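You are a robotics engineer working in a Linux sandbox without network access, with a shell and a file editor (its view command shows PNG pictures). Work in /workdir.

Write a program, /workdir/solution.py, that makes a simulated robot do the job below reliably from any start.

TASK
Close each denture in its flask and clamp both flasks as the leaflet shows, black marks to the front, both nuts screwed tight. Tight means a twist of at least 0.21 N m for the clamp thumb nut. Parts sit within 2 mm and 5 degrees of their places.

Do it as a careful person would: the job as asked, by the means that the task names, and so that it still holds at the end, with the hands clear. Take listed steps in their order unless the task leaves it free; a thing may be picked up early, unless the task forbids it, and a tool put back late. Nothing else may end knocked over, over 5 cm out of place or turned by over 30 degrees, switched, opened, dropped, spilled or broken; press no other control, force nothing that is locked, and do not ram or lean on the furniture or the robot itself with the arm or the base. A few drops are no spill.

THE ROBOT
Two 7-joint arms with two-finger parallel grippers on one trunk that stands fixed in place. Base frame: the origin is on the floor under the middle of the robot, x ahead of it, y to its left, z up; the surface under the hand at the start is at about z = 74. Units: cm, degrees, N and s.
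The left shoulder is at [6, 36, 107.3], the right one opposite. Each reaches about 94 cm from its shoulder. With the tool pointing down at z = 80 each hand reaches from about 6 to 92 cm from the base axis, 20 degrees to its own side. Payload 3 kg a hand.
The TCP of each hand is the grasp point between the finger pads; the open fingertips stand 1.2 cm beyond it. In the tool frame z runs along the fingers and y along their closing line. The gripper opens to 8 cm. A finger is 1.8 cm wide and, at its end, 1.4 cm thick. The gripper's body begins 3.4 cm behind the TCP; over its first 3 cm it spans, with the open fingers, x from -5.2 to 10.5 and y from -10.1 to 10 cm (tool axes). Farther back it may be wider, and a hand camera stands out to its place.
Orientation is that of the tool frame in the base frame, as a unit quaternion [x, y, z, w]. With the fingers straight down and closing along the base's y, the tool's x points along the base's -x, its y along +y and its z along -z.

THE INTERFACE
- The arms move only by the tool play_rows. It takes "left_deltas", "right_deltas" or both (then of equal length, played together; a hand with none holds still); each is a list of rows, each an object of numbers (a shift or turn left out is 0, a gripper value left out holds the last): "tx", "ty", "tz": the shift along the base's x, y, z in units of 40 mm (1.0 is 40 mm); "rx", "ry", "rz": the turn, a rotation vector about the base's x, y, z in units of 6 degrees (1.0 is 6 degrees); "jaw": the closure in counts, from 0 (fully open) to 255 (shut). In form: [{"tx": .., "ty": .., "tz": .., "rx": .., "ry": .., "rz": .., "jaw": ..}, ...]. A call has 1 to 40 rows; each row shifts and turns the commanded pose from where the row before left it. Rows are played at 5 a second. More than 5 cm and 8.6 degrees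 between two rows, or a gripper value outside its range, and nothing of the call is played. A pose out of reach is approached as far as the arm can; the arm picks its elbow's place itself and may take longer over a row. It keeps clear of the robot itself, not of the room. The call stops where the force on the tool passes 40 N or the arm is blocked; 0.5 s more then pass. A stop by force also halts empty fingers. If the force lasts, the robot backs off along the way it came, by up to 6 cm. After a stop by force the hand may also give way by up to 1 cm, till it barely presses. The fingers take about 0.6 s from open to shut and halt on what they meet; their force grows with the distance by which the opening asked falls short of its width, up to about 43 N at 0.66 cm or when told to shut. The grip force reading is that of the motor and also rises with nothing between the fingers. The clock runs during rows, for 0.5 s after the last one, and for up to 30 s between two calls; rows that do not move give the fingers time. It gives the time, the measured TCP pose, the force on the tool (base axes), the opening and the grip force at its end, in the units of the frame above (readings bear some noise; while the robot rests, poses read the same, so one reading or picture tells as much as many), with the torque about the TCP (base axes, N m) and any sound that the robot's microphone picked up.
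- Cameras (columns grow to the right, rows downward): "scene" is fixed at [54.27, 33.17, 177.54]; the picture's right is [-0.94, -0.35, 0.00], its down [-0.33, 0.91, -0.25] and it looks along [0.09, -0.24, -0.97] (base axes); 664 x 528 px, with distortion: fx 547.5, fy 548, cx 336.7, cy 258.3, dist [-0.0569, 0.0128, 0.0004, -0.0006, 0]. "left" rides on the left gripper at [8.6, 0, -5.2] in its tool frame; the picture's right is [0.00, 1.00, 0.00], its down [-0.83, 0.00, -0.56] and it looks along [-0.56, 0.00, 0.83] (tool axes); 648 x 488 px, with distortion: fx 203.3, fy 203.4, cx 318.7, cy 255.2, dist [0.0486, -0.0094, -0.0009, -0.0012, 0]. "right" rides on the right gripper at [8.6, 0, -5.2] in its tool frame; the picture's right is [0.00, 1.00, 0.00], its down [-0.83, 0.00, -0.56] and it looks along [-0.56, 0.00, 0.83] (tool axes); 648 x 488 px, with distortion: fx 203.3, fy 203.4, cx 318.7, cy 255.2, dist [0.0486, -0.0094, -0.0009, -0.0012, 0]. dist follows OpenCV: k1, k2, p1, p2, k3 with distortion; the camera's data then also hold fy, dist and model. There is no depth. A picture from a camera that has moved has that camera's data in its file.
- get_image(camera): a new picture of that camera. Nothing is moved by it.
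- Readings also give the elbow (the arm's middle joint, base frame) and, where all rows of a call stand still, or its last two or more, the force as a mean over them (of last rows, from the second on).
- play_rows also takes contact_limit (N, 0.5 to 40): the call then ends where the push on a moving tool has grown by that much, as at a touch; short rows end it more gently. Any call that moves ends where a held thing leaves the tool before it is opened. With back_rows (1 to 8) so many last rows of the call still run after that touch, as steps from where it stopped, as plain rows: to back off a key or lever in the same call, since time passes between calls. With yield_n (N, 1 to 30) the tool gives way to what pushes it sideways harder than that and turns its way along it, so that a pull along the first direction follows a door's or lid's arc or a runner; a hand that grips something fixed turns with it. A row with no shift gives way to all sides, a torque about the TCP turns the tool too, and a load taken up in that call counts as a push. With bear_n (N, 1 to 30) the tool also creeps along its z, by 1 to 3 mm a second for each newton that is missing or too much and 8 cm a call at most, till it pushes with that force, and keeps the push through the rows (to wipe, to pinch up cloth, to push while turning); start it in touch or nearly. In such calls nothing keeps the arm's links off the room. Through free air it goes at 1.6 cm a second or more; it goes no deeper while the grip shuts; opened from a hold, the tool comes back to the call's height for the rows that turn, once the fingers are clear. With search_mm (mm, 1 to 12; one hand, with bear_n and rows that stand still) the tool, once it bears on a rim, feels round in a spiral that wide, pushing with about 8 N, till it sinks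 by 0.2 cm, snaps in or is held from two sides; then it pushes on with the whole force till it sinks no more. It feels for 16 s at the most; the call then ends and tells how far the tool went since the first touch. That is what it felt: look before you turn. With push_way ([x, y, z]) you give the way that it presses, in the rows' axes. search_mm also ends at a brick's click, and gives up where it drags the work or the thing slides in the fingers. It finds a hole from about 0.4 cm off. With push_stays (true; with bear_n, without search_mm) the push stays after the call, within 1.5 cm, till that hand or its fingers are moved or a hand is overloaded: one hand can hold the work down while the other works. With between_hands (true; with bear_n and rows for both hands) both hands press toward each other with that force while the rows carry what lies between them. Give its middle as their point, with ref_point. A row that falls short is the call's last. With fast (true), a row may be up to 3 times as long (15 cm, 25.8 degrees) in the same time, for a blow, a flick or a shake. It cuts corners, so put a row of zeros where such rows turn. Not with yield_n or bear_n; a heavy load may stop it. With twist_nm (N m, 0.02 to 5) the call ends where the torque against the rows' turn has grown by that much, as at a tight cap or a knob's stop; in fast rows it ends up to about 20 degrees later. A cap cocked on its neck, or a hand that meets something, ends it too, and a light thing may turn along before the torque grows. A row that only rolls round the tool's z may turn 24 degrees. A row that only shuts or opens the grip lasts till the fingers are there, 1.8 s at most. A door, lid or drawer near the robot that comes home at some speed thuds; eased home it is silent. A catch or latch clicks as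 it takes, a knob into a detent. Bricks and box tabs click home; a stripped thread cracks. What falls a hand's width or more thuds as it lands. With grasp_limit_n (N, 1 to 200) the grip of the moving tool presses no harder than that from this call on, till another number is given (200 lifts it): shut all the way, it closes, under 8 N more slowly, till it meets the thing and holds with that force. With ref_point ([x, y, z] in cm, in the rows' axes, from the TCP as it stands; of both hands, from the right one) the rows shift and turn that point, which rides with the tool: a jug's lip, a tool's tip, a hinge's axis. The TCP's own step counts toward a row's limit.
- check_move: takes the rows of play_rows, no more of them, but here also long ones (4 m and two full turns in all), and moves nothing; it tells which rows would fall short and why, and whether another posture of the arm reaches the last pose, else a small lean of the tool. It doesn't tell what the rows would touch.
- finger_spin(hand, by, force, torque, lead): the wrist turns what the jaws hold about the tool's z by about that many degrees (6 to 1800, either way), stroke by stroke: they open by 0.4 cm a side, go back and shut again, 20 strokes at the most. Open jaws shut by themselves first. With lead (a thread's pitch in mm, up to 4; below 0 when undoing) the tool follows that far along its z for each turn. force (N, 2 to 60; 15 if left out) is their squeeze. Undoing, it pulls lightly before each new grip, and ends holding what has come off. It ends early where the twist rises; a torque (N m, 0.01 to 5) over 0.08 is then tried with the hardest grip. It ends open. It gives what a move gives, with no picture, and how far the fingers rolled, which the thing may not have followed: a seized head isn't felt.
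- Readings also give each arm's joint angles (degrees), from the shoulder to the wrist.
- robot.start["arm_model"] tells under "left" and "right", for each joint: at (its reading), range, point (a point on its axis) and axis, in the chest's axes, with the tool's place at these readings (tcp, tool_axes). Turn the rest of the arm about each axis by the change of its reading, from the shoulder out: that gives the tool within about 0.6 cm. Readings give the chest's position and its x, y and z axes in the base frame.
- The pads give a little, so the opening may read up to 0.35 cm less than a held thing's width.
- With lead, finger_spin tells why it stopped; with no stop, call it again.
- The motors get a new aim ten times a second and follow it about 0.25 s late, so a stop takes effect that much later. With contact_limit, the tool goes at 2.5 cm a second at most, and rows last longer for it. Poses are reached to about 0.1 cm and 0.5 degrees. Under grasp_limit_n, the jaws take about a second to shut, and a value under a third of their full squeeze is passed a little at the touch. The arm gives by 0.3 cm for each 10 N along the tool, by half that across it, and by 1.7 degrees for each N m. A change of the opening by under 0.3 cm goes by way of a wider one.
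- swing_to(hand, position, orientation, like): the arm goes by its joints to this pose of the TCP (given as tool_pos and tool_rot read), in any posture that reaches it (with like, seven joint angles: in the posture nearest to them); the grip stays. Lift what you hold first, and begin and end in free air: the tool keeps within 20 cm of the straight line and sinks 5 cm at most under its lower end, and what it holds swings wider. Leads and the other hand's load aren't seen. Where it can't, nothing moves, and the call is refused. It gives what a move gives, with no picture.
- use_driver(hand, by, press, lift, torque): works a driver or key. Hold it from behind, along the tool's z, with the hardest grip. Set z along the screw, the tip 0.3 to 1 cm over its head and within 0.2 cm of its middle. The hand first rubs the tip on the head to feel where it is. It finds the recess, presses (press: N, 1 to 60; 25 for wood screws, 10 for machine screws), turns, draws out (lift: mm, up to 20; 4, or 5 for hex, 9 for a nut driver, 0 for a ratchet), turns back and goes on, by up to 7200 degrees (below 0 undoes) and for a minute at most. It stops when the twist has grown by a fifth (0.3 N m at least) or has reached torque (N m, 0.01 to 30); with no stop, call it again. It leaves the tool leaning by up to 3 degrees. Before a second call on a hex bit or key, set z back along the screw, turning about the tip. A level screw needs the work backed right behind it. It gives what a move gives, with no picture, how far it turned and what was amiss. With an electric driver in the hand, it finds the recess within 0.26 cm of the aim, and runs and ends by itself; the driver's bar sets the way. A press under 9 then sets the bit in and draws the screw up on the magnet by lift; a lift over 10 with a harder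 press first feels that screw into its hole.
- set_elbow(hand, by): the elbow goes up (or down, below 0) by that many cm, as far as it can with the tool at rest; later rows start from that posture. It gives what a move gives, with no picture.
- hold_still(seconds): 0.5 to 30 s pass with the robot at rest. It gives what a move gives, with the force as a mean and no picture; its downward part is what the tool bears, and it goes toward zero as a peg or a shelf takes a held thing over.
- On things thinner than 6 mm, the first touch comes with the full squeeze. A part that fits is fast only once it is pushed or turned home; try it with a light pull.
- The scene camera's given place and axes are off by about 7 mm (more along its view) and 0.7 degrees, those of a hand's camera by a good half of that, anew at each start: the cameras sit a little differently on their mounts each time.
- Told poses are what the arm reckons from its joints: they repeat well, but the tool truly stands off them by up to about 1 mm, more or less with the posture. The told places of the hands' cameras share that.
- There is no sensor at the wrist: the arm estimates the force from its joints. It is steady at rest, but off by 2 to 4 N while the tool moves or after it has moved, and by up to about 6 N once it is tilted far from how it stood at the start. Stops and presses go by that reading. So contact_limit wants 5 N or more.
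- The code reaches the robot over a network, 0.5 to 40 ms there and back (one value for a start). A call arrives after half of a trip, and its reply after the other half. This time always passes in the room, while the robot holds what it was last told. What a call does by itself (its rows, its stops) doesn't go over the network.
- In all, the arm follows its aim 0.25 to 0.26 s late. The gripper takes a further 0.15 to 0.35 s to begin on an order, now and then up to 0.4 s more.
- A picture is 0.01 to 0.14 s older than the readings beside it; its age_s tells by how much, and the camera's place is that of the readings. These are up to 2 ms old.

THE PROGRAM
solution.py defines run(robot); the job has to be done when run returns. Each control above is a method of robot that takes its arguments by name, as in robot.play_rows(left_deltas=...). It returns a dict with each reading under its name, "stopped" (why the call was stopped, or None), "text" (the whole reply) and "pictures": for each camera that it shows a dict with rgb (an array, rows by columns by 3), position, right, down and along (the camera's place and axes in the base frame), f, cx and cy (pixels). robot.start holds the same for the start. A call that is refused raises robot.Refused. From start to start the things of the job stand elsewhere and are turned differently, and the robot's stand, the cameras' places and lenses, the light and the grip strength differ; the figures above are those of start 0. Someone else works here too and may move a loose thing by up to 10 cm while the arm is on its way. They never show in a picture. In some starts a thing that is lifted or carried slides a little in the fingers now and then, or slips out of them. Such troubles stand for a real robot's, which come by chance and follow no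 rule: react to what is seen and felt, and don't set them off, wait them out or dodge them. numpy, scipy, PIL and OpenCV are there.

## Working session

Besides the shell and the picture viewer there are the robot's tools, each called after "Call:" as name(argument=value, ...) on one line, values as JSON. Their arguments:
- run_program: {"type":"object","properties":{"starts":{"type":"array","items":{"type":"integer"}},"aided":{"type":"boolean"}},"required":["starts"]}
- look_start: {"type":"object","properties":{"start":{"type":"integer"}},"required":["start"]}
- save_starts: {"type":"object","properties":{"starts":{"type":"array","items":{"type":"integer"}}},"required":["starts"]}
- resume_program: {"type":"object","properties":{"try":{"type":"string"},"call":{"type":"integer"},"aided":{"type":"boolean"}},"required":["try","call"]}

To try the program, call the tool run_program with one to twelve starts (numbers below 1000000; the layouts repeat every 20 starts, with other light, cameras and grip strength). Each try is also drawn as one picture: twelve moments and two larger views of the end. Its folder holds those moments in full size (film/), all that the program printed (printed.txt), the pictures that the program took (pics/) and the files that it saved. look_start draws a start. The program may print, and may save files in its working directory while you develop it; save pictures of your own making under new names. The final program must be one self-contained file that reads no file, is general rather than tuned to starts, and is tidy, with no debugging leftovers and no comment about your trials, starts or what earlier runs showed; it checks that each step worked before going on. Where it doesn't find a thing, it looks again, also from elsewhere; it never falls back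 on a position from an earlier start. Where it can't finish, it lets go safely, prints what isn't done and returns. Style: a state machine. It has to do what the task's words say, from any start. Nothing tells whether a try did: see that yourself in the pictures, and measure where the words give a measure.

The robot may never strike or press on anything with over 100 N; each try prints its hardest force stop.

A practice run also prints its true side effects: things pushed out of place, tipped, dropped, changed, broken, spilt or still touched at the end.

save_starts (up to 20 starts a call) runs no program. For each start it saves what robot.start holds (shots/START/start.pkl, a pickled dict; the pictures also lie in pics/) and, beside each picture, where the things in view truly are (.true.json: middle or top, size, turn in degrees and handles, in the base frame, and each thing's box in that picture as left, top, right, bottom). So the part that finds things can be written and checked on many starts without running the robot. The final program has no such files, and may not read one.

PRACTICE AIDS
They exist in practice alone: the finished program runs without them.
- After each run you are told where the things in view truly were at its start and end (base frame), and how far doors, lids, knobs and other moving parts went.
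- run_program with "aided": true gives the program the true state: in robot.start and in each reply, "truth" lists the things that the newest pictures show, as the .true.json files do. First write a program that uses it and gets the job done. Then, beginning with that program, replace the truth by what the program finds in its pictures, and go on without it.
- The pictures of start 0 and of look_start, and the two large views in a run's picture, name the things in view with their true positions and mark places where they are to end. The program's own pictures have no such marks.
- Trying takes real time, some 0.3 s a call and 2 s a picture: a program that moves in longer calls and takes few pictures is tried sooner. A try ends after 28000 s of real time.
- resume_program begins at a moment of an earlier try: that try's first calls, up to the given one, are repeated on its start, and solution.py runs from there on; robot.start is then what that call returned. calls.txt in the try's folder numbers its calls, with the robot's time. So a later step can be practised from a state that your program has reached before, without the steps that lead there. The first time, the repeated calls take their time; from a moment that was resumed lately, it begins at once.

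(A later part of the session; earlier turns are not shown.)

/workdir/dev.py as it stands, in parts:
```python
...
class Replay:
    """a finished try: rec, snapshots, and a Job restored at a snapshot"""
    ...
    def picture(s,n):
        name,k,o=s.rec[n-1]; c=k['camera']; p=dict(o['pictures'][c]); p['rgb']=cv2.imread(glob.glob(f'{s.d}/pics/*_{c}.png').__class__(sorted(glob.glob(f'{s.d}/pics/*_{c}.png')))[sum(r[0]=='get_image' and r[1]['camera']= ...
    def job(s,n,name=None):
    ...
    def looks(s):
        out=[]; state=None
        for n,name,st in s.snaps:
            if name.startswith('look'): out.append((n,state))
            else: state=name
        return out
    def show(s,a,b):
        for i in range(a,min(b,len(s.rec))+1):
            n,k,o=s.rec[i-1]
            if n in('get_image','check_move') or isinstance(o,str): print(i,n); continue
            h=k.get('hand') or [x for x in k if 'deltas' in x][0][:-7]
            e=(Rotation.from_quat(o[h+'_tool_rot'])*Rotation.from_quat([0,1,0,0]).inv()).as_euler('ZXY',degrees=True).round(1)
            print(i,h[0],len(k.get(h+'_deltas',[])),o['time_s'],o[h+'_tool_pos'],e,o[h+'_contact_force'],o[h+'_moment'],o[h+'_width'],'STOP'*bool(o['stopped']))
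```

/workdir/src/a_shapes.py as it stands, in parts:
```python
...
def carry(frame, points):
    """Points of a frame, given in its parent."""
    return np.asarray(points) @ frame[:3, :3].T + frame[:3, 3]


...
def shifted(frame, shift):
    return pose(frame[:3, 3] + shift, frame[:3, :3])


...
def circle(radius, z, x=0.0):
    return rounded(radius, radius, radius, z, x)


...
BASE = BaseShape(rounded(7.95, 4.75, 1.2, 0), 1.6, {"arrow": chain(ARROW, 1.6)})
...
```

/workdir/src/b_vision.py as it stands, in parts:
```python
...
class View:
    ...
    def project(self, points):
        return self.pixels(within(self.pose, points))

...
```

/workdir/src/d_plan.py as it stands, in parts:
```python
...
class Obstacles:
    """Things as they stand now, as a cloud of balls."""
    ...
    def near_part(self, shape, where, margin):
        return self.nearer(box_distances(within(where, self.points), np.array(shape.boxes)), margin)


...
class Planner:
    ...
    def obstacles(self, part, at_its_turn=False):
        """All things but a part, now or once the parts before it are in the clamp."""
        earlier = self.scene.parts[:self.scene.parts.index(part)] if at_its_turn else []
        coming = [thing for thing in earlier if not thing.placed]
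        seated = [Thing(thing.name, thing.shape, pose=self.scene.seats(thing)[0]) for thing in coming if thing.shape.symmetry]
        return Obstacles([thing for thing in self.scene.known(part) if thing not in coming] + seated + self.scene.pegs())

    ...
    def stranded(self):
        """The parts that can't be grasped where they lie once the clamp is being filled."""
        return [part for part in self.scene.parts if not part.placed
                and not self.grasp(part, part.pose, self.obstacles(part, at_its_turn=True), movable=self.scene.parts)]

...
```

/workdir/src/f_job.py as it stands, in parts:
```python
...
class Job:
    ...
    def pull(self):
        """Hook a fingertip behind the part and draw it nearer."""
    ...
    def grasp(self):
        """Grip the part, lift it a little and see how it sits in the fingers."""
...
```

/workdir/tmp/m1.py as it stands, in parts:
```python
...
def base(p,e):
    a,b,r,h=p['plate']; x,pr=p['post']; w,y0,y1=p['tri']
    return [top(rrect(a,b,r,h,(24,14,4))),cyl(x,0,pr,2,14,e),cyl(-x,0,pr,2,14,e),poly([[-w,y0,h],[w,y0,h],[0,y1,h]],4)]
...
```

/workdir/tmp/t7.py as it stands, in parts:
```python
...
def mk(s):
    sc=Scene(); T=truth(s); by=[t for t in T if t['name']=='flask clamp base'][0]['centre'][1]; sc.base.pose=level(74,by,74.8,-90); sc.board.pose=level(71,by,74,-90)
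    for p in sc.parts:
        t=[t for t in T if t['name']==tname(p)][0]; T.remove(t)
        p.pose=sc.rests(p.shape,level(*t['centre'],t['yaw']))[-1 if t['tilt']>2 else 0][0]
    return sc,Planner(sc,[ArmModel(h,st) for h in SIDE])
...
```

```bash
cd /workdir; ./lg '028_start2' 150 | grep -v " base s" | sed -E 's/ tilt [^ ]*//; s/F=.*//; s/-> approach//'
```

```text
 0 survey cpu1
 47 CHOOSE yellow spring [85. -1.3 75.9] c109 right yrp[-166. -0. 30.] [-0. 0. 2.2] o3.3 ['clamp base'] f0.0 -> lift_base
 47 lift_base cpu21
 64 CHOOSE yellow spring [85. -1.3 75.9] c109 right yrp[-166. -0. 30.] [-0. 0. 2.2] o3.3 ['clamp base'] f0.0 
 75 hold [-1.06 0.03 1.87] pitch 30.4 w1.73 s0.87 ERR [-0.18 0.07 0.04] yaw -0.0
 75 park cpu21
 78 lower touch=True above=1.07 
 82 CHOOSE brass bottom [59.9 15.5 75.8] c11 left yrp[70. -0. 0.] [-0.4 0. 1.7] o7.4 [] direct f12.4 -> return_base
 82 return_base cpu22
 91 CHOOSE brass bottom [59.9 15.5 75.8] c11 left yrp[70. -0. 0.] [-0.4 0. 1.7] o7.4 [] direct f12.4 
 103 hold [-0.49 -0.06 1.69] pitch 0.2 w5.78 s0.87 ERR [ 0.07 0.17 -0.01] yaw -0.3
 107 hold [-0.39 -0.07 1.7 ] pitch 0.2 w5.78 s0.85 ERR [-0.05 0.01 0.02] yaw 0.3
 112 lower touch=True above=0.67 
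 117 CHECK brass bottom [ 0.06 0.01 0.11 0.59 0.18 -0.25] s0.91 ERR [-0.02 0.01 0.01] yaw -0.2
 118 CHOOSE pink denture [73.6 26.1 75.6] c11 left yrp[-90. -0. -0.] [-0.1 0. 1.7] o5.5 [] direct f0.0 
 123 MOVED pink denture [[73.5, 26.0, 75.6]] -> [74.2, 20.5, 75.6]
 123 SETBACK the pink denture isn't where it was
 123 recover cpu23
 123 survey cpu23
 169 CHOOSE pink denture [74.3 20.6 75.6] c11 left yrp[-93. 0. 0.] [-0.1 -0. 1.7] o5.5 [] direct f0.0 
 180 hold [-0.11 -0.04 1.7 ] pitch 0.3 w3.88 s0.92 ERR [-0.03 0.09 -0.06] yaw -1.2
 184 hold [-0.06 -0.03 1.72] pitch 0.4 w3.88 s0.90 ERR [0. 0.05 0.03] yaw -0.9
 189 lower touch=True above=0.68 
 194 CHECK pink denture [-0.14 -0.05 0.09 0.51 0.99 1.33] s0.86 ERR [-0.08 0.07 0.09] yaw 1.3
 195 CHOOSE brass ring [58.8 25.8 75.9] c11 left yrp[12. 0. 0.] [-0.4 -0. 1.8] o7.4 [] direct f14.3 
 206 hold [-0.28 -0.01 1.72] pitch 0.6 w5.78 s0.86 ERR [0.02 0. 0.08] yaw -0.4
 210 hold [-0.22 -0.09 1.71] pitch 0.6 w5.78 s0.94 ERR [-0.13 0.06 0.08] yaw 0.0
 216 lower touch=True above=0.79 
 221 CHECK brass ring [-0. -0.07 0.16 0.05 0.64 -0.24] s0.80 ERR [-0.09 0.03 0.06] yaw -0.2
 222 CHOOSE brass cover [86.7 21.8 75.2] c27 left yrp[-13. -1. -4.] [ 1.6 -0. 1.5] o7.4 [] f1.8 
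 237 hold [-1.34 -0.02 1.78] pitch 12.1 w5.78 s0.98 ERR [ 0.14 -0.07 0.07] yaw 0.3
 237 park cpu38
 240 lower touch=True above=1.10 
 245 CHOOSE brass cover [82.1 28.9 75.3] c11 left yrp[-180. -0. -0.] [-0.4 0. 1.3] o7.4 [] direct f1.8 
 245 find_front cpu39
 249 CHOOSE brass cover [82.1 28.9 75.3] c11 left yrp[-180. -0. -0.] [-0.4 0. 1.3] o7.4 [] direct f4.8 
 265 hold [-0.28 -0.08 1.44] pitch 1.4 w5.78 s0.64 ERR [ 0.3 0.14 -0.11] yaw -0.4
 269 hold [-0.36 -0.06 1.5 ] pitch 1.6 w5.78 s0.67 ERR [-0.1 0.29 -0.18] yaw -1.5
 279 lower touch=True above=0.86 
 280 play_rows ['the left tool went since the first touch: [0.14, 0.11, -0.36]']
 280 SEARCH stopped in row 3 (left hand): it sank and bears again, or is held from two sides; the commanded pose is now the measured one
 285 CHECK brass cover [0.17 0.02 0.12 0.64 0.13 0.45] s0.82 ERR [-0.07 -0.03 0.02] yaw -0.6
 287 CHOOSE silver bottom [ 56.3 -14.8 75.8] c10 right yrp[70. 0. -0.] [ 0.4 -0. 1.7] o7.4 [] direct f14.4 
 299 hold [-0.47 0.07 1.74] pitch 0.6 w5.78 s0.77 ERR [-0.16 0.05 -0.04] yaw 0.1
 303 hold [-0.53 0.15 1.76] pitch 1.0 w5.78 s0.73 ERR [-0.17 0.11 -0.11] yaw 0.1
 310 lower touch=True above=0.59 
 315 CHECK silver bottom [ 0.04 -0.01 0.02 0.18 0.48 0.43] s0.91 ERR [-0.08 0.09 -0.08] yaw -0.5
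 316 CHOOSE red denture [ 73.9 -29.9 75.6] c4 right yrp[-22. -0. 0.] [ 0.1 -0. 1.7] o5.5 [] direct f0.0 
 327 hold [ 0.1 -0.04 1.71] pitch 1.2 w3.88 s0.83 ERR [-0.13 0.06 -0.07] yaw -0.4
 331 hold [0.08 0.05 1.7 ] pitch 0.3 w3.88 s0.86 ERR [-0.11 -0.11 0.02] yaw 0.3
 335 lower touch=True above=0.88 
 336 play_rows ['the right tool went since the first touch: [-0.21, 0.17, 0.0]']
 336 SEARCH None
 341 CHECK red denture [-0.05 -0.23 0.05 0.36 -0.8 0.19] s0.54 ERR [-0.2 -0.09 0.05] yaw 0.3
 342 CHOOSE silver ring [ 57.6 -30.8 75.9] c7 right yrp[-98. -0. 0.] [0.4 0. 1.8] o7.4 [] direct f4.2 
 359 hold [-0.43 -0.08 1.79] pitch 0.3 w5.78 s0.91 ERR [-0.09 -0.03 -0.03] yaw 0.3
 363 hold [-0.34 0.06 1.77] pitch 0.3 w5.78 s0.80 ERR [-0.17 0.01 -0.03] yaw 0.2
 368 lower touch=True above=0.72 
 373 CHECK silver ring [-0.04 -0. 0.06 0.3 0.16 -0.17] s0.82 ERR [-0.07 0.1 -0.04] yaw -0.0
 374 CHOOSE silver cover [ 67. -18.7 75.3] c4 right yrp[-72. -0. -0.] [0.4 0. 1.3] o7.4 [] direct f2.9 
 387 hold [-0.46 -0.08 1.35] pitch 0.3 w5.75 s0.80 ERR [-0.08 -0.01 -0.03] yaw 0.1
 391 hold [-0.48 0.1 1.34] pitch 0.8 w5.75 s0.82 ERR [-0.19 0.07 -0.01] yaw 0.4
 396 lower touch=True above=0.67 
 401 CHECK silver cover [-0.06 0.04 0.02 0.43 0.37 0.01] s0.76 ERR [-0.11 0.07 -0.08] yaw 0.1
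 403 CHOOSE blue press bar [59.2 0.2 75.3] c4 left yrp[-34. 0. -0.] [0.4 0. 1.3] o6.4 [] direct f0.0 
 417 hold [-0.33 -0.07 1.13] pitch 0.5 w4.76 s0.87 ERR [-0.06 -0.01 0.15] yaw -0.4
 420 hold [-0.31 -0.07 1.13] pitch 0.5 w4.76 s0.87 ERR [-0.08 0.03 0.11] yaw -0.6
 429 lower touch=True above=0.82 
 434 CHECK blue press bar [-0.03 -0.01 0.24 -0.1 -0.3 -0.24] s0.92 ERR [-0.07 0.11 0.14] yaw -0.3
 436 CHOOSE yellow spring [ 76. -21. 75.9] c3 right yrp[64. -0. 0.] [0. 0. 1.9] o3.3 [] direct f0.0 
 448 hold [-0.03 0.11 1.93] pitch 2.1 w1.73 s0.79 ERR [-0.17 0.04 -0.05] yaw -0.0
 451 hold [-0.01 0.07 1.93] pitch 3.7 w1.73 s0.91 ERR [-0.18 -0.01 0.02] yaw -0.0
 455 lower touch=True above=0.73 
 459 CHECK yellow spring [ 0.08 -0.08 0.26 1.1 2.39 -0. ] s0.91 ERR [-0.24 -0.1 0.16] yaw 0.0
 460 CHOOSE yellow spring [ 78.7 -12.5 75.9] c5 right yrp[93. -0. -0.] [0. 0. 1.9] o3.3 [] direct f0.0 
 472 hold [0.05 0.07 1.91] pitch 0.2 w1.63 s0.51 ERR [-0.17 -0.21 0.06] yaw -0.0
 475 hold [0.09 0.03 1.93] pitch 0.2 w1.63 s0.50 ERR [-0.2 -0.16 0.08] yaw -0.0
 485 lower touch=True above=3.14 
 486 play_rows ['the right tool went since the first touch: [-0.11, 0.05, -0.81]']
 486 SEARCH stopped in row 3 (right hand): it sank and bears again, or is held from two sides; the commanded pose is now the measured one
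 490 CHECK yellow spring [ 0.02 -0.14 0.14 1.59 4.12 -0.03] s0.84 ERR [-0.17 -0.06 0.04] yaw 0.0
 491 CHOOSE black nut [ 82.7 -24.8 75.6] c4 right yrp[59. 0. 0.] [-0. 0. 1.4] o4.7 [] direct f0.0 
 503 hold [-0.09 0.07 1.46] pitch 0.6 w2.92 s0.77 ERR [-0.16 -0.01 0.01] yaw -0.0
 506 hold [-0.09 0.08 1.46] pitch 0.8 w2.92 s0.84 ERR [-0.19 0.06 -0.01] yaw -0.0
 513 lower touch=True above=0.14 
 514 finger_spin ['fingers rolled: 360.0', 'strokes: 4']
 517 CHECK black nut [-0.13 0.02 -0.14 0.31 0.75 0.04] s0.89 ERR [-0.09 0.13 -0.14] yaw 0.0
 518 CHOOSE black nut [ 81.9 -16.5 75.6] c22 right yrp[ 52. 0. -12.] [0. 0. 1.6] o4.7 [] f0.0 
 528 hold [0.24 0.03 1.46] pitch 11.3 w3.09 s0.50 ERR [-0.15 -0.03 0.03] yaw 0.0
 528 park cpu44
 531 lower touch=True above=1.10 
 536 CHOOSE black nut [ 79.9 -19.1 75.6] c5 right yrp[51. 0. -0.] [0. 0. 1.4] o4.7 [] direct f0.0 
 549 hold [-0.12 0.05 1.4 ] pitch 1.1 w3.13 s0.81 ERR [-0.1 0.01 -0.04] yaw 0.0
 553 hold [-0.24 0.06 1.39] pitch 1.4 w3.13 s0.85 ERR [-0.15 0.05 0.03] yaw 0.0
 560 lower touch=True above=0.15 
 561 finger_spin ['fingers rolled: 360.0', 'strokes: 3']
 564 CHECK black nut [-0. 0.12 -0.12 0.55 -0.15 0.01] s0.94 ERR [-0.01 0. -0.12] yaw -0.0
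 564 CHOOSE black nut [74. 4.7 91.4] c5 right yrp[51. 0. 0.] [ 23.8 5.7 -14.5] o4.7 [] direct f0.0 -> tighten
 570 REFUSED row 1 steps farther than a row can; nothing moved
 570 recover cpu47
 570 survey cpu47
 620 CHOOSE black nut [74.1 4.7 91.4] c5 right yrp[51. 0. 0.] [ 23.8 5.6 -14.5] o4.7 [] direct f0.0 -> tighten
 631 finger_spin ['fingers rolled: 600.0', 'strokes: 5']
 642 finger_spin ['fingers rolled: 600.0', 'strokes: 5']
 649 finger_spin ['fingers rolled: 600.0', 'strokes: 5']
 656 finger_spin ['fingers rolled: 600.0', 'strokes: 5']
 664 finger_spin ['fingers rolled: 600.0', 'strokes: 5']
 677 finger_spin ['fingers rolled: 600.0', 'strokes: 5']
 685 finger_spin ['fingers rolled: 86.0', 'strokes: 3', 'stopped: the twist at the wrist rose to the torque asked for']
 692 finger_spin ['fingers rolled: 58.0', 'strokes: 2', 'stopped: the twist at the wrist rose to the torque asked for']
 700 finger_spin ['fingers rolled: 2.0', 'strokes: 2', 'stopped: the twist at the wrist rose to the torque asked for']
 701 finish cpu49
 703 end cpu49
```

```bash
cd /workdir; for s in 0 3 4; do echo == $s; ./lg "028_start$s" 150 | grep -v " base s0.[6-9]" | sed -E 's/ tilt [^ ]*//; s/F=.*//; s/-> approach//'; done
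```

```text
== 0
 0 survey cpu0
 48 CHOOSE brass cover [84.2 8.5 75.3] c66 left PULL[-2.6 4.6] yrp[120. -0. 50.] [-3.2 0.7 2.6] o0.0 [] f9.0 
 53 pull cpu24
 59 SETBACK the brass cover isn't to be seen after the pull
 59 recover cpu24
 59 survey cpu24
 105 CHOOSE brass cover [84.1 8.8 75.3] c53 left PULL[-3.7 3.7] yrp[-135. 4. 0.] [-5.5 -3. 2. ] o8.0 [] f9.3 
 110 pull cpu40
 117 CHOOSE brass bottom [58.7 28.4 75.8] c13 left yrp[161. -0. -0.] [-0.4 0. 1.7] o7.4 [] direct f13.5 
 128 hold [-0.44 0.03 1.81] pitch 0.1 w5.79 s0.87 ERR [-0.07 0.06 -0.02] yaw -0.6
 132 hold [-0.44 -0.04 1.81] pitch 0.2 w5.79 s0.85 ERR [ 0.02 -0.11 -0.09] yaw -0.2
 142 lower touch=True above=0.62 
 147 CHECK brass bottom [ 0.05 -0.02 0.08 0.55 0.03 -0.1 ] s0.93 ERR [-0.05 -0.05 -0.02] yaw -0.2
 148 CHOOSE pink denture [73.5 31. 75.6] c11 left yrp[-90. -0. -0.] [-0.1 0. 1.7] o5.5 [] direct f0.0 
 165 hold [-0.06 0.02 1.74] pitch 0.2 w3.87 s0.86 ERR [-0.01 0.02 -0.07] yaw -0.5
 169 hold [-0.05 -0.02 1.76] pitch 0.5 w3.87 s0.84 ERR [ 0.02 0.02 -0.03] yaw -0.2
 173 lower touch=True above=0.70 
 178 CHECK pink denture [-0.05 0. 0.06 0.76 0.62 1.78] s0.86 ERR [-0.03 -0.05 0.06] yaw 1.7
 179 CHOOSE brass ring [85.4 32.7 75.9] c22 left yrp[ 5. 0. -0.] [0.4 0. 1.8] o7.4 [] f2.9 
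 190 hold [-0.46 -0.01 1.73] pitch 0.2 w5.79 s0.91 ERR [ 0.03 -0.01 0.05] yaw -0.3
 190 park cpu42
 193 lower touch=True above=1.03 
 198 CHOOSE brass ring [82. 34.1 75.9] c11 left yrp[-180. 0. -0.] [-0.4 0. 1.8] o7.4 [] direct f2.9 
 212 hold [-0.37 0.07 1.81] pitch 0.6 w5.79 s0.88 ERR [-0.07 -0.08 0.02] yaw 0.3
 216 hold [-0.35 -0.06 1.79] pitch 0.7 w5.79 s0.94 ERR [-0.02 -0.1 0.03] yaw 0.0
 220 lower touch=True above=0.73 
 225 CHECK brass ring [ 0.02 -0.08 0.12 0.07 0.47 0.07] s0.78 ERR [ 0.01 -0.04 0.02] yaw -0.1
 226 CHOOSE brass cover [83.8 9.1 75.3] c45 left yrp[-100. 4. -12.] [2.8 0.7 1.8] o8.0 [] f0.0 
 237 hold [-2.73 -0.15 2.37] pitch 11.8 w5.79 s0.78 ERR [-0.13 -0.06 0.02] yaw -179.0
 237 park cpu43
 240 lower touch=True above=1.16 
 245 CHOOSE brass cover [74. 17.8 75.3] c11 left yrp[59. -0. -0.] [-0.4 -0. 1.3] o7.4 [] direct f0.0 
 245 find_front cpu43
 249 CHOOSE brass cover [74. 17.8 75.3] c11 left yrp[-121. 0. 0.] [-0.4 0. 1.3] o7.4 [] direct f1.7 
 249 find_front cpu43
 253 CHOOSE brass cover [74. 17.8 75.3] c11 left yrp[-121. 0. 0.] [-0.4 0. 1.3] o7.4 [] direct f3.0 
 253 finish cpu43
 255 end cpu43
== 3
 0 survey cpu1
 48 CHOOSE blue press bar [85.5 12.9 75.2] c160 left PULL[-7.5 3.5] yrp[155. -0. 25.] [-5.6 -3.3 1.8] o0.0 ['clamp base'] f0.0 -> lift_base
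 48 lift_base cpu21
 59 CHOOSE blue press bar [85.5 12.9 75.2] c160 left PULL[-7.5 3.5] yrp[155. -0. 25.] [-5.6 -3.3 1.8] o0.0 ['clamp base'] f0.0 
 60 SETBACK the left arm stopped: stopped in row 1 (right hand): the held thing left the tool; the commanded pose is now the measured one
 60 recover cpu22
 60 return_base cpu22
 67 base s0.05 ERR [ 6.04 29.47 -0.65] yaw 3.9
 67 SETBACK the clamp base isn't where it was
 67 recover cpu22
 67 survey cpu22
 113 base s0.04 ERR [ 6.04 29.47 -0.65] yaw 3.9
 113 survey cpu36
 159 base s0.04 ERR [ 6.04 29.47 -0.65] yaw 3.9
 159 survey cpu51
 205 base s0.03 ERR [ 6.04 29.47 -0.65] yaw 3.9
 205 survey cpu64
 251 base s0.04 ERR [ 6.04 29.47 -0.65] yaw 3.9
 251 finish cpu78
 253 end cpu78
== 4
 0 survey cpu0
 48 CHOOSE brass cover [86.1 12.8 75.1] c109 left yrp[-174. -1. 21.] [ 1.6 -0. 1.6] o7.4 ['clamp base'] f10.3 -> lift_base
 48 lift_base cpu21
 58 CHOOSE brass cover [86.1 12.8 75.1] c109 left yrp[-174. -1. 21.] [ 1.6 -0. 1.6] o7.4 ['clamp base'] f10.3 
 73 hold [ 0.62 -0.06 2.12] pitch 30.9 w5.79 s0.97 ERR [-0.11 0.07 -0.05] yaw -0.3
 73 park cpu22
 73 return_base cpu22
 81 base s0.18 ERR [0.7 2.97 0.05] yaw -1.1
 81 SETBACK the clamp base isn't where it was
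 81 recover cpu22
 81 park cpu22
 81 finish cpu22
 82 lower touch=True above=4.42 
 85 end cpu22
```

```bash
cd /workdir && ./py -c "
from dev import *
for r,a,b in (('028_start3',48,61),('028_start4',48,80),('028_start2',48,64)):
    R=Replay(r); print(r); R.show(a,b)
    for i in range(a,b):
        o=R.rec[i][2]
        if isinstance(o,dict) and o.get('truth'): print('  ',i+1,[(t['centre'],t['yaw'],t['tilt']) for t in o['truth'] if t['name']=='flask clamp base'],o.get('right_width'),o.get('right_grip_force'),o.get('right_contact_force')) if R.rec[i][0]=='get_image' else 0
print(R.rec[-1][2]['text'])
" | cut -c1-170
```

```text
028_start3
48 check_move
49 r 14 92.8 [73.95, -2.79, 103.99] [-0.2 -0.1 -0. ] [-1.9, -1.1, 2.0] [0.18, -0.1, -0.15] 8.0 
50 r 3 93.9 [73.93, -2.62, 93.95] [ 0.3 -0.1  0. ] [-2.1, 0.7, 1.8] [-0.03, -0.21, -0.18] 8.0 
51 r 1 95.2 [73.91, -2.7, 93.91] [ 0.3 -0.1  0. ] [-0.8, 0.7, 1.2] [0.01, -0.01, -0.22] 3.01 
52 r 1 96.0 [73.93, -2.68, 92.94] [-0.1 -0.1 -0. ] [-0.3, -2.0, 1.3] [0.38, 0.06, -0.06] 3.01 
53 r 1 96.7 [73.92, -2.69, 92.91] [-0.1 -0.1 -0.1] [-0.1, -1.6, 1.4] [0.32, 0.07, -0.08] 3.01 
54 r 11 99.5 [73.96, -2.69, 89.91] [-0.1 -0.1 -0. ] [-1.0, 0.8, 2.3] [-0.08, -0.08, -0.27] 3.01 
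55 r 1 100.6 [73.97, -2.73, 89.92] [-0.1  0.  -0.1] [-2.0, -1.4, 2.3] [0.03, -0.11, -0.21] 0.76 
56 r 9 102.9 [73.91, 0.53, 92.31] [ -0.1 -11.7   0.2] [0.3, -4.2, -0.9] [0.27, 0.14, 0.02] 0.76 
57 r 3 104.2 [73.91, 0.69, 96.4] [ -0.1 -12.5  -0. ] [-0.5, 0.8, -19.3] [-0.25, 0.07, -0.19] 0.82 
58 r 8 107.2 [68.91, -26.31, 96.49] [ -0.3 -11.9  -0.4] [-1.2, 0.4, -15.6] [-0.46, -0.04, -0.05] 0.91 
59 check_move
60 l 31 109.5 [48.05, 39.95, 104.01] [ 0.1  0.1 -0. ] [-0.1, -2.2, -2.0] [0.34, 0.05, -0.03] 8.0 STOP
61 r 9 112.1 [73.83, 0.87, 96.49] [ -0.3 -12.2  -0.3] [-0.5, 0.4, 1.4] [0.09, 0.07, -0.11] 0.0 
028_start4
48 check_move
49 r 16 95.8 [74.07, 2.25, 103.97] [ 0.  -0.1  0.1] [-0.7, 2.2, 0.4] [-0.17, -0.28, -0.02] 8.01 
50 r 3 97.6 [73.93, 2.31, 93.9] [ 0.   0.1 -0.1] [-2.1, 0.9, -0.6] [-0.06, -0.51, 0.04] 8.01 
51 r 1 98.9 [73.93, 2.32, 93.91] [ 0.   0.1 -0.1] [-1.8, 0.8, -0.4] [-0.05, -0.46, 0.06] 2.99 
52 r 1 99.6 [73.98, 2.24, 92.93] [ 0.   0.1 -0.1] [-1.8, 2.6, 0.6] [-0.1, -0.32, -0.12] 2.99 
53 r 11 102.3 [74.01, 2.26, 89.79] [ 0.   0.1 -0.1] [-2.0, 1.9, 2.6] [-0.12, -0.24, 0.06] 2.99 
54 r 1 103.4 [74.01, 2.29, 89.81] [-0.   0.  -0.1] [-1.1, 2.1, 3.6] [-0.19, -0.18, 0.09] 0.75 
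55 r 9 105.8 [74.03, 4.15, 91.35] [-0.1 -7.1  0.3] [-3.1, -4.7, 0.2] [0.23, -0.25, 0.03] 0.75 
56 r 3 107.3 [73.7, 4.15, 94.68] [-0. -8.  0.] [-1.2, 0.5, -16.0] [-0.82, -0.36, 0.04] 0.79 
57 r 8 109.8 [68.79, -22.85, 94.79] [-0.  -7.6  0. ] [-0.7, 2.5, -16.4] [-0.75, -0.21, 0.13] 0.84 
58 check_move
59 l 27 116.5 [84.68, 12.49, 103.98] [-173.9   -1.1   20.7] [0.6, 0.1, -0.5] [0.06, 0.18, 0.17] 8.01 
60 l 7 118.4 [84.72, 12.59, 81.08] [-173.8   -0.6   20.7] [-1.7, -0.7, 0.6] [-0.01, 0.04, 0.12] 8.01 
61 l 1 119.9 [84.69, 12.58, 80.97] [-173.7   -0.6   20.6] [-1.2, -0.3, 0.1] [0.03, 0.16, 0.12] 7.39 
62 l 3 121.0 [84.69, 12.58, 80.97] [-173.7   -0.6   20.6] [-1.2, -0.1, 0.0] [0.0, 0.17, 0.12] 7.39 
63 get_image
64 l 1 121.8 [84.69, 12.72, 79.05] [-174.3   -1.1   20.4] [-0.4, 0.7, -0.5] [-0.07, -0.13, 0.1] 7.39 
65 l 1 122.5 [84.65, 12.75, 78.98] [-174.3   -1.1   20.4] [-0.4, 0.8, -1.0] [-0.09, -0.11, 0.04] 7.39 
66 l 1 123.2 [84.68, 12.58, 78.91] [-174.3   -1.1   20.4] [-0.3, 1.3, -1.1] [-0.27, 0.09, 0.08] 7.39 
67 l 1 123.9 [84.69, 12.58, 78.94] [-174.3   -1.1   20.4] [0.1, 1.2, -1.0] [-0.25, 0.1, 0.09] 7.39 
68 l 1 124.6 [84.67, 12.66, 79.04] [-174.3   -1.1   20.4] [0.5, 0.1, -1.1] [-0.05, 0.28, 0.21] 7.39 
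69 l 9 126.9 [84.71, 12.68, 76.48] [-174.3   -1.1   20.4] [0.2, -0.4, -0.2] [-0.05, 0.0, 0.08] 7.39 
70 l 1 128.6 [84.72, 12.66, 76.44] [-174.4   -1.1   20.5] [-1.0, 0.3, 0.5] [-0.23, 0.07, 0.07] 5.79 
71 l 2 129.6 [84.62, 12.66, 78.43] [-174.3   -1.1   20.2] [-0.3, -0.3, -5.6] [-0.04, -0.02, 0.08] 5.79 
72 l 3 130.7 [84.64, 12.65, 78.44] [-174.3   -1.1   20.2] [-0.7, -0.1, -5.2] [-0.14, -0.07, 0.1] 5.79 
73 get_image
74 l 12 133.8 [68.02, 38.49, 84.03] [-174.4   -1.1   20.2] [-0.4, -0.7, -4.6] [0.01, 0.11, 0.2] 5.79 
75 r 10 136.8 [73.43, 2.9, 96.37] [  0.2 -11.3   0. ] [-3.1, -0.7, -17.3] [-0.34, -0.31, 0.15] 0.77 
76 r 1 137.9 [73.37, 3.06, 96.38] [ -0.  -11.3  -0.1] [-1.2, 0.1, -16.6] [-0.4, -0.32, -0.19] 0.77 
77 r 11 139.7 [73.25, 3.21, 96.04] [  0.1 -11.5  -0.2] [-1.0, -0.1, -16.7] [-0.61, -0.14, 0.05] 0.77 
78 r 1 141.0 [73.32, 3.27, 96.23] [  0.1 -11.4  -0.3] [-2.0, 1.0, 0.9] [-0.18, -0.33, 0.12] 2.97 
79 r 3 141.9 [73.11, 3.14, 97.38] [  0.1 -11.4  -0.3] [-3.0, 1.3, -0.5] [-0.09, -0.59, 0.2] 2.97 
80 r 3 143.0 [73.1, 3.14, 97.39] [  0.1 -11.5  -0.2] [-2.7, 1.4, -0.5] [-0.16, -0.51, 0.11] 2.97 
   63 [([68.8, -18.0, 86.8], -90.0, 11)] None None None
   73 [([68.8, -18.1, 86.8], -90.0, 11)] None None None
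028_start2
48 r 30 88.0 [48.1, -39.95, 103.99] [ 0.5 -0.  -0.1] [-0.2, 0.9, 1.6] [-0.06, 0.11, -0.14] 7.99 
49 l 14 92.1 [74.09, 4.84, 104.11] [-0.3 -0.2 -0. ] [0.4, 0.9, 0.6] [-0.09, -0.01, 0.15] 7.99 
50 l 3 94.0 [74.0, 4.65, 93.84] [-0.3 -0.2 -0. ] [0.5, 0.5, 0.8] [-0.06, -0.02, 0.07] 7.99 
51 l 1 95.3 [73.99, 4.65, 93.83] [-0.3 -0.2 -0. ] [0.8, 0.0, 0.7] [0.0, 0.1, 0.07] 3.03 
52 l 1 96.0 [74.06, 4.7, 92.92] [-0.3 -0.2 -0. ] [0.1, 1.4, 2.0] [-0.1, -0.14, 0.08] 3.03 
53 l 1 96.7 [74.06, 4.71, 92.93] [-0.3 -0.2 -0. ] [0.3, 1.0, 1.4] [-0.09, -0.01, 0.13] 3.03 
54 l 1 97.6 [73.92, 4.69, 92.94] [-0.3 -0.2 -0. ] [0.5, 1.6, 1.0] [-0.13, 0.01, 0.18] 3.03 
55 l 1 98.3 [73.91, 4.68, 92.91] [-0.3 -0.2 -0. ] [0.7, 1.6, 1.0] [-0.2, 0.05, 0.07] 3.03 
56 l 1 99.0 [74.04, 4.73, 92.89] [-0.3 -0.2 -0. ] [-0.4, 0.7, 0.5] [-0.08, -0.21, 0.04] 3.03 
57 l 1 99.7 [74.05, 4.73, 92.92] [-0.3 -0.2 -0. ] [-0.3, 0.4, 0.4] [-0.03, -0.18, 0.11] 3.03 
58 l 1 100.4 [74.05, 4.73, 92.91] [-0.3 -0.2 -0. ] [-0.2, 0.4, 0.3] [0.02, -0.14, 0.13] 3.03 
59 l 11 103.1 [74.03, 4.74, 89.97] [-0.3 -0.1 -0. ] [0.8, 1.0, 2.8] [-0.04, 0.08, 0.01] 3.03 
60 l 1 105.1 [74.02, 4.72, 90.01] [-0.3  0.1  0. ] [2.5, 3.8, 2.8] [-0.25, 0.25, 0.07] 0.75 
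61 l 9 107.4 [73.94, 1.34, 92.4] [-0.3 11.9  0.4] [-1.6, 5.6, -0.6] [-0.34, -0.19, 0.07] 0.75 
62 l 3 108.7 [73.95, 1.18, 96.41] [-0.3 13.   0.3] [-0.2, 1.3, -16.9] [0.34, -0.01, 0.11] 0.75 
63 l 8 111.0 [68.99, 28.2, 96.51] [-0.2 12.3  0.1] [0.1, -0.5, -15.1] [0.37, -0.06, -0.01] 0.75 
64 check_move
time_s: 1361.9
left_tool_pos: [48.04, 39.97, 104.04]
left_tool_rot: [0.002, 1.0, 0.003, 0.001]
left_contact_force: [-1.4, -0.7, 0.5]
left_moment: [0.08, -0.48, 0.15]
left_width: 4.62
left_grip_force: 0.1
left_joint angles: [-81.3, -55.4, 65.7, 140.3, 50.2, 77.0, -44.9]
left_elbow: [9.81, 11.09, 128.01]
right_tool_pos: [48.04, -40.07, 104.04]
right_tool_rot: [0.002, 1.0, -0.002, -0.001]
right_contact_force: [-0.1, 1.8, -0.8]
right_moment: [-0.06, 0.24, -0.01]
right_width: 4.73
right_grip_force: 0.0
right_joint angles: [11.5, -20.3, -16.3, 144.2, -7.0, 55.7, 0.2]
right_elbow: [3.0, -39.0, 139.71]
right joints allow a turn about the tool's z of: [130.0, -250.0]
chest position: [0.0, -0.01, 107.3]
chest axes: [[1.0, -0.0001, 0.0], [0.0001, 1.0, 0.0001], [0.0, -0.0001, 1.0]]
```

View /workdir/runs/028_start3/film.png

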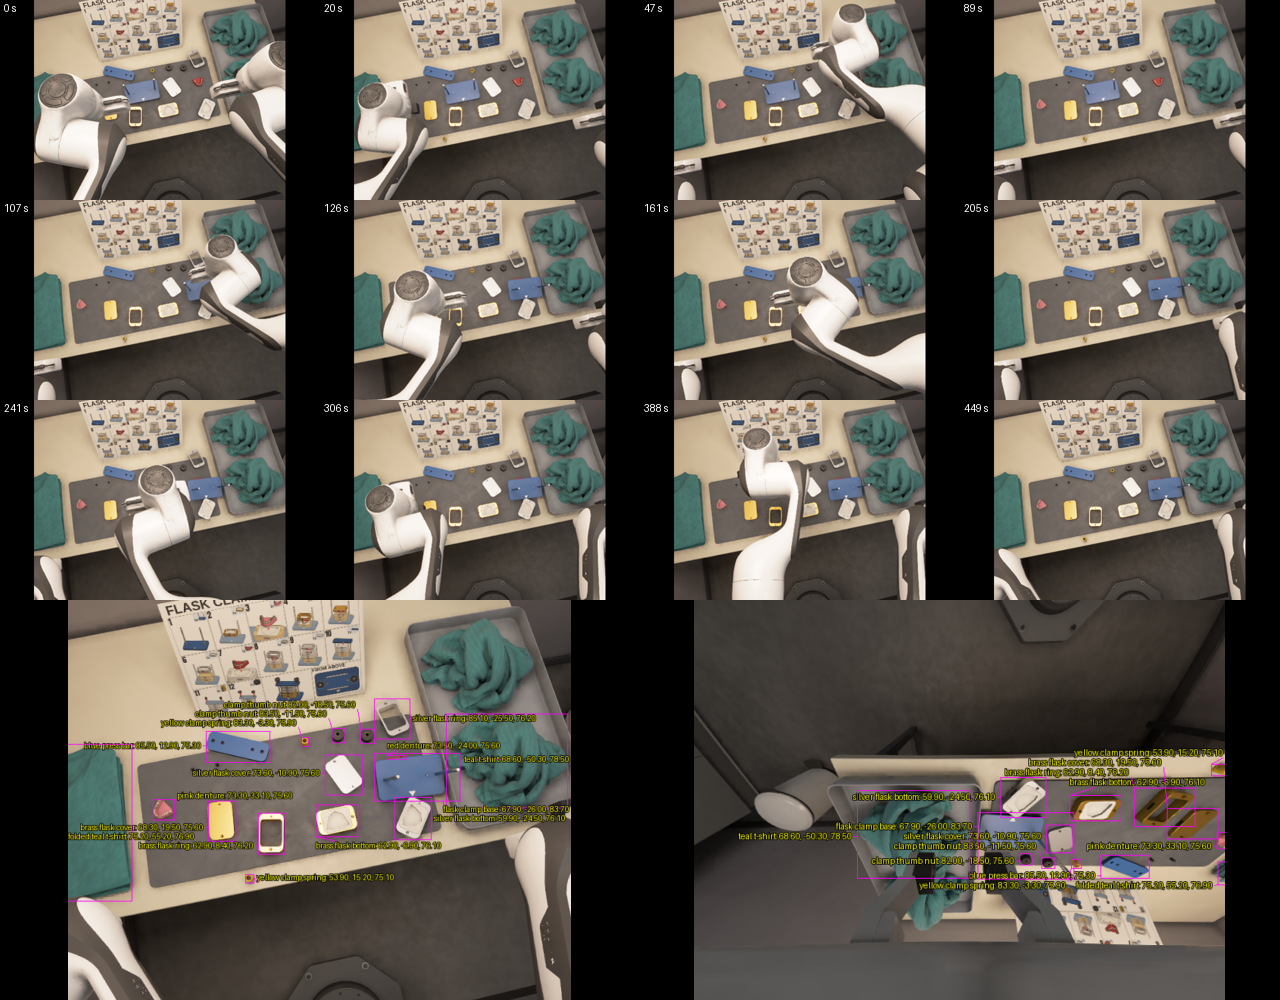

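```bash
cd /workdir && cat tmp/t7.py; cat > tmp/a.py <<'E'
from tmp.t7 import *
for s in range(20,40):
    o=mk(s); sc,pl=[x for x in o if isinstance(x,Scene)][0],[x for x in o if isinstance(x,Planner)][0]
    b0=sc.base.pose; st0=pl.stranded(); line=[]
    for p in st0:
        r=[]
        for dx in (0,2,3,4.5,6,8,50):
            sc.base.pose=shifted(b0,(-dx,0,0)) if dx<50 else shifted(b0,(0,0,-50))
            ob=pl.obstacles(p); mv=set(sc.parts)
            g=pl.grasp(p,p.pose,ob,mv); 
            if g: r.append(f'G{g.cost%100:.0f}')
            else:
                g=pl.pull(p,ob,mv) if dx in (0,4.5,8,50) else 0; r.append(f'P{g.cost%100:.0f}' if g else '-' if g is None else '.')
        line.append(f"{p.name.split()[-1]}{(p.middle-[0,b0[1,3],0]).round()[:2]} {' '.join(r)}")
    sc.base.pose=b0; ob=Obstacles(sc.parts)
    free=next((d for d in np.arange(0,12,.5) if ob.near_part(BASE,shifted(b0,(-d,0,0)),.3)),12)
    print(s-20,f'by{b0[1,3]:.1f} free{free}',' | '.join(line),flush=True)
E
timeout 570 ./py tmp/a.py
```

```text
from tmp.t4 import *
store=pickle.load(open('tmp/store.pkl','rb')); st=pickle.load(open('shots/0/start.pkl','rb'))
def desc(pl):
    if pl is None: return 'NONE'
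    p=pl.part
    g=inverse(p.pose)@pl.tool; e=Rotation.from_matrix((g@inverse(DOWN))[:3,:3]).as_euler('ZXY',degrees=True).round().astype(int)
    return f"{p.name.replace('flask ','')}{p.middle[:2].round().astype(int)} {pl.cost:.0f}{pl.arm.side:+d} {'' if pl.end is None else 'PULL'+str((pl.end-pl.tool)[:2,3].round(1))} rp{e[1:]} {g[:2,3].round(1)} {[b.name for b in pl.blockers] or ''}"
def truth(s):
    import os
    if not os.path.exists('tmp/truth.pkl'): pickle.dump({s:load(s)[3] for s in range(20,40)},open('tmp/truth.pkl','wb'))
    return pickle.load(open('tmp/truth.pkl','rb'))[s]
def mk(s):
    sc=Scene(); T=truth(s); by=[t for t in T if t['name']=='flask clamp base'][0]['centre'][1]; sc.base.pose=level(74,by,74.8,-90); sc.board.pose=level(71,by,74,-90)
    for p in sc.parts:
        t=[t for t in T if t['name']==tname(p)][0]; T.remove(t)
        p.pose=sc.rests(p.shape,level(*t['centre'],t['yaw']))[-1 if t['tilt']>2 else 0][0]
    return sc,Planner(sc,[ArmModel(h,st) for h in SIDE])
def sim(s,sc,pl,verbose=True):
    t0=time.time(); n=0
    for it in range(40):
        todo=sc.loose()
        if not todo: break
        empty=len(todo)==13
        S=pl.stranded() if empty else []
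        target=(S or todo)[0]
        g=pl.first_move(target,{*todo,*[sc.base]*empty},None if S else False)
        if not g: print(s,'STUCK',target.name,target.middle); break
        p=g.part
        if g.end is not None:
            print(s,desc(g)); p.pose=g.after; continue
        for a in pl.arms: a.held=sc.base if sc.base in g.blockers else None
        a=g.arm; a.held=p; a.tool=g.tool; a.hold=squared(inverse(g.tool)@p.pose,p.shape)
        put=g.direct and pl.placing(a,p,a.hold,pl.obstacles(p))
        if put: p.pose=put[1]; p.placed=True
        else:
            t=pl.parking(a,[x for x in (S or todo[:1]) if x is not p])
            if t is None:
                for x in pl.arms: x.held=x.held if x is a else None
                t=pl.parking(a,[x for x in (S or todo[:1]) if x is not p]); print(s,'base back first')
            if t is None: print(s,'NOPARK',desc(g)); break
            d=desc(g); p.pose=t@a.hold
            if verbose and (p.shape is not NUT or g.cost>30): print(s,d,'->',p.middle[:2].round(),flush=True)
    print(s,'   t',round(time.time()-t0),'moves',it,flush=True)
if __name__=='__main__':
  for s in range(int(sys.argv[1]),int(sys.argv[2])): sim(s,*mk(s),len(sys.argv)>3)
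0 by3.5 free2.0 cover[84.  5.] P66 . . P65 . P52 P50
1 by8.5 free2.0 cover[ 88. -14.] P64 . . P64 . P64 P64
2 by-1.5 free2.5 spring[85.  0.] - . . - . G25 G8
3 by3.5 free1.5 bar[86.  9.] - . . - . G24 G24
4 by8.5 free3.5 cover[86.  4.] - . . G26 G26 G10 G8
5 by8.5 free12 
6 by3.5 free1.5 ring[65. -1.] G10 G13 G13 G13 G13 G52 G2
7 by3.5 free5.0 cover[86.  4.] - . . P76 . P60 P51
8 by-1.5 free6.0 cover[87.  4.] - . . - . - P65 | nut[83. -6.] - G11 G11 G11 G11 G8 G4
9 by3.5 free2.5 spring[81. -6.] - . . G12 G12 G12 G5 | spring[83.  2.] - . G13 G13 G12 G5 G5
10 by-1.5 free2.0 spring[90. -7.] - . . - . - G15
11 by3.5 free2.5 bottom[83. -5.] P74 G23 G23 G23 G23 G23 G23
12 by-6.5 free12 bottom[86.  1.] - . . P75 . P61 P54
13 by8.5 free3.0 spring[84. -8.] - G13 G8 G9 G10 G13 G8
14 by8.5 free4.5 spring[88. -6.] - . . - . - G13
15 by3.5 free5.0 spring[88. 13.] G8 G11 G13 - . G11 G6
16 by3.5 free1.5 ring[84.  4.] P56 G25 G25 G22 G20 G20 G20
17 by-1.5 free3.0 bottom[84.  5.] P72 . . P63 . P54 G24 | spring[89. 12.] G10 G12 . - . - G13
18 by3.5 free11.5 spring[84. -5.] - G15 G15 G15 G15 G15 G7
19 by3.5 free4.0 
```

```bash
cd /workdir; cat > tmp/a.py <<'E'
from dev import *
R=Replay('028_start0'); R.show(53,59); R.show(110,116)
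ims=[]
for n,s in R.looks():
    if s in('approach','pull') and n<117:
        j=R.job(n,'look'); v=j.view; p=j.plan.part
        print(n,[(t['centre'],t['yaw'],t['tilt']) for t in v.picture['truth'] if t['name']==p.name],p.middle)
        im=v.picture['rgb'][:,:,::-1].copy()
        for q in v.project(carry(p.pose,[(x,0,1.6) for x in(-3.8,3.8)])): cv2.circle(im,tuple(q.round().astype(int)),1,(0,0,255),-1)
        ims.append(cv2.resize(im[110:340,170:470][::-1,::-1],None,fx=1.3,fy=1.3))
cv2.imwrite('tmp/a.png',np.hstack(ims))
E
./py tmp/a.py | cut -c1-150
```

```text
53 get_image
54 l 1 102.0 [85.63, 11.22, 79.55] [119.9  -1.5  50.3] [-0.7, 0.2, -0.3] [0.09, -0.19, 0.08] 0.0 
55 l 8 104.1 [85.65, 11.2, 77.28] [119.9  -1.4  50.2] [-1.0, 0.6, 1.0] [0.12, -0.17, 0.03] 0.0 
56 l 18 105.8 [85.14, 12.11, 77.42] [120.   -1.4  50.3] [-1.0, 1.6, 0.9] [-0.12, -0.26, 0.02] 0.0 STOP
57 l 5 107.3 [85.15, 12.18, 83.24] [120.   -1.4  50.3] [-0.8, 0.7, -2.3] [-0.03, -0.25, 0.08] 0.0 
58 l 3 108.4 [85.16, 12.17, 83.25] [120.   -1.4  50.3] [-0.6, 1.0, -1.7] [-0.03, -0.24, 0.01] 0.0 
59 get_image
110 get_image
111 l 1 203.5 [82.67, 14.84, 79.3] [-134.8    3.8   -0.2] [1.3, 0.8, 0.6] [0.13, 0.09, -0.06] 7.97 
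112 l 9 205.8 [82.68, 14.78, 76.89] [-134.8    3.8   -0.2] [-0.1, 0.6, 2.4] [-0.03, -0.04, 0.01] 7.97 
113 l 18 207.4 [82.0, 15.43, 76.9] [-134.9    4.    -0.2] [-0.7, 1.2, 0.1] [-0.1, -0.02, -0.1] 7.97 STOP
114 l 5 208.9 [81.99, 15.44, 82.84] [-134.9    4.    -0.2] [-0.7, 0.9, -0.4] [-0.08, -0.07, 0.06] 7.97 
115 l 3 210.0 [81.99, 15.45, 82.85] [-134.9    4.    -0.2] [-0.3, 1.0, 0.3] [-0.01, -0.07, 0.02] 7.97 
116 get_image
53 [([84.2, 8.5, 75.6], -108.0, 0)] [84.16  8.46 75.28]
59 [([84.1, 8.8, 75.6], -105.0, 0)] [84.11  8.38 75.05]
110 [([84.1, 8.8, 75.6], -105.0, 0)] [84.09  8.82 75.27]
116 [([83.9, 9.2, 75.6], -100.0, 0)] [84.11  8.78 75.3 ]
```

View /workdir/tmp/a.png

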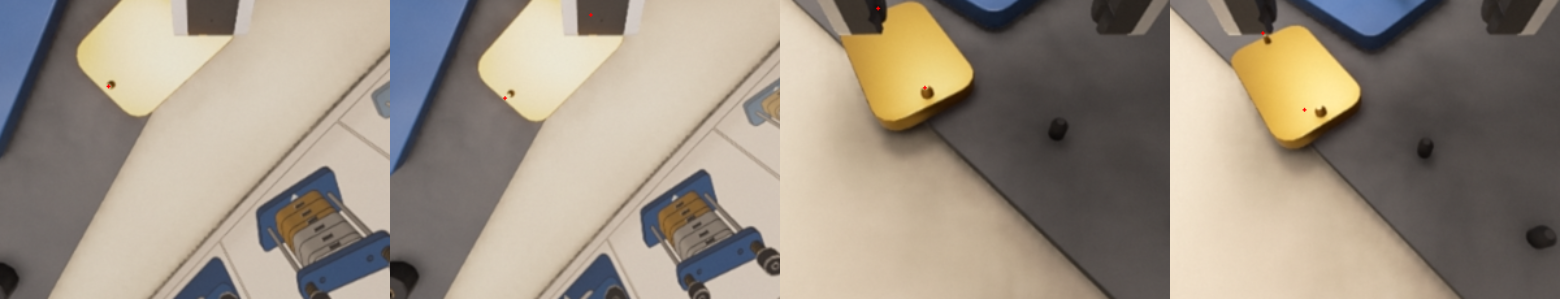

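```bash
cd /workdir && cp -r src tmp/src_lift && ./py -c "
from dev import *
R=Replay('028_start2'); R.show(564,569); print(R.rec[569][1]); R.show(623,643)" | cut -c1-250
```

```text
564 get_image
565 r 19 852.5 [73.94, 4.68, 102.31] [-30.3  -0.2  -1.5] [-1.4, 1.4, 0.5] [-0.09, -0.01, -0.1] 4.86 
566 l 14 855.7 [64.87, 17.15, 103.88] [-10.6  -1.5  -2.1] [-21.1, 21.4, 3.4] [-1.48, -1.25, -2.1] 5.98 
567 l 6 856.4 [64.87, 17.15, 103.87] [-10.6  -1.5  -2.2] [-21.9, 22.5, 3.9] [-1.53, -1.19, -2.14] 5.98 
568 l 1 857.3 [64.88, 17.12, 103.91] [-10.6  -1.4  -2.1] [-22.3, 22.2, 4.0] [-1.44, -1.19, -2.19] 4.56 
569 l 6 858.0 [64.88, 17.13, 103.91] [-10.5  -1.4  -2.1] [-22.4, 21.9, 3.8] [-1.46, -1.22, -2.21] 4.56 
{'left_deltas': [{'tx': 1.3500427839028175, 'ty': -1.8651916268810163, 'tz': -1.47441616379134, 'rx': 0.17636165425815511, 'ry': 0.18040033796475252, 'rz': 0.06826980007793355}]}
623 r 1 927.0 [74.07, -7.7, 94.0] [127.5   0.2   0.2] [-1.7, 1.0, -0.6] [0.06, 0.0, 0.02] 4.86 
624 r 1 927.7 [74.06, -7.69, 93.99] [127.5   0.2   0.2] [-1.7, 1.1, -0.5] [0.11, -0.02, -0.03] 4.86 
625 r 1 928.4 [74.06, -7.69, 94.0] [127.5   0.2   0.2] [-1.7, 1.1, -0.5] [0.13, -0.04, -0.03] 4.86 
626 r 1 929.1 [74.06, -7.69, 94.0] [127.5   0.2   0.2] [-1.7, 1.1, -0.6] [0.12, 0.0, -0.03] 4.86 
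627 r 1 929.9 [73.9, -7.69, 93.99] [127.5   0.2   0.2] [-1.2, 1.3, -0.8] [0.04, 0.06, 0.06] 4.86 
628 r 1 930.6 [74.04, -7.76, 93.96] [127.5   0.2   0.2] [-1.6, 1.3, -0.6] [0.08, 0.05, -0.02] 4.86 
629 r 1 931.3 [74.06, -7.66, 93.98] [127.5   0.2   0.2] [-1.5, 0.2, -0.8] [0.11, 0.0, -0.09] 4.86 
630 r 7 933.2 [74.07, -7.65, 92.14] [127.5   0.2   0.2] [0.3, 0.4, 0.6] [-0.03, 0.3, 0.1] 4.86 
631 r 0 976.0 [74.0, -7.7, 91.91] [67.4 -0.4 -0.2] [-0.8, 0.6, -0.4] [0.09, 0.03, -0.03] 4.86 
632 r 3 977.1 [74.04, -7.63, 94.87] [67.3 -0.4 -0.3] [0.1, 1.4, -1.4] [-0.05, 0.13, -0.1] 4.86 
633 r 16 980.8 [47.98, -40.08, 104.06] [ 0.   0.1 -0.1] [0.2, 1.5, -1.1] [-0.07, 0.13, 0.01] 4.86 
634 l 14 984.1 [74.08, 4.69, 104.14] [-9.6 -0.1 -0. ] [1.2, 1.0, -2.2] [-0.09, 0.01, 0.15] 4.56 
635 l 3 985.2 [74.08, 4.71, 95.11] [-9.6  0.1 -0.1] [-0.9, 1.0, 1.5] [0.01, -0.32, 0.0] 4.56 
636 l 1 986.0 [73.93, 4.67, 93.98] [-9.6  0.1 -0.1] [-0.8, -0.1, 1.8] [-0.05, -0.23, 0.23] 4.56 
637 l 1 986.6 [73.98, 4.77, 93.99] [-9.6  0.1 -0.1] [-1.0, 0.2, 1.3] [-0.14, -0.28, 0.29] 4.56 
638 l 1 987.4 [73.98, 4.77, 93.98] [-9.6  0.1 -0.1] [-0.9, 0.3, 0.9] [-0.18, -0.26, 0.23] 4.56 
639 l 1 988.1 [74.01, 4.6, 93.98] [-9.6  0.1  0. ] [-0.5, 0.8, 0.6] [-0.13, -0.08, 0.34] 4.56 
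640 l 1 988.8 [73.98, 4.74, 93.99] [-9.6  0.1 -0.1] [0.2, -0.9, 2.0] [0.06, -0.18, 0.18] 4.56 
641 l 7 990.7 [73.99, 4.73, 92.09] [-9.6  0.1  0. ] [-0.5, -0.4, 0.4] [0.11, -0.12, 0.24] 4.56 
642 l 0 1033.8 [74.04, 4.76, 91.82] [-70.3  -0.4   0.1] [0.4, 0.3, -0.3] [0.12, -0.11, 0.22] 4.66 
643 l 3 1034.9 [74.0, 4.79, 94.8] [-70.3  -0.4   0.1] [0.2, 0.0, -1.7] [-0.03, -0.09, 0.25] 4.66 
```

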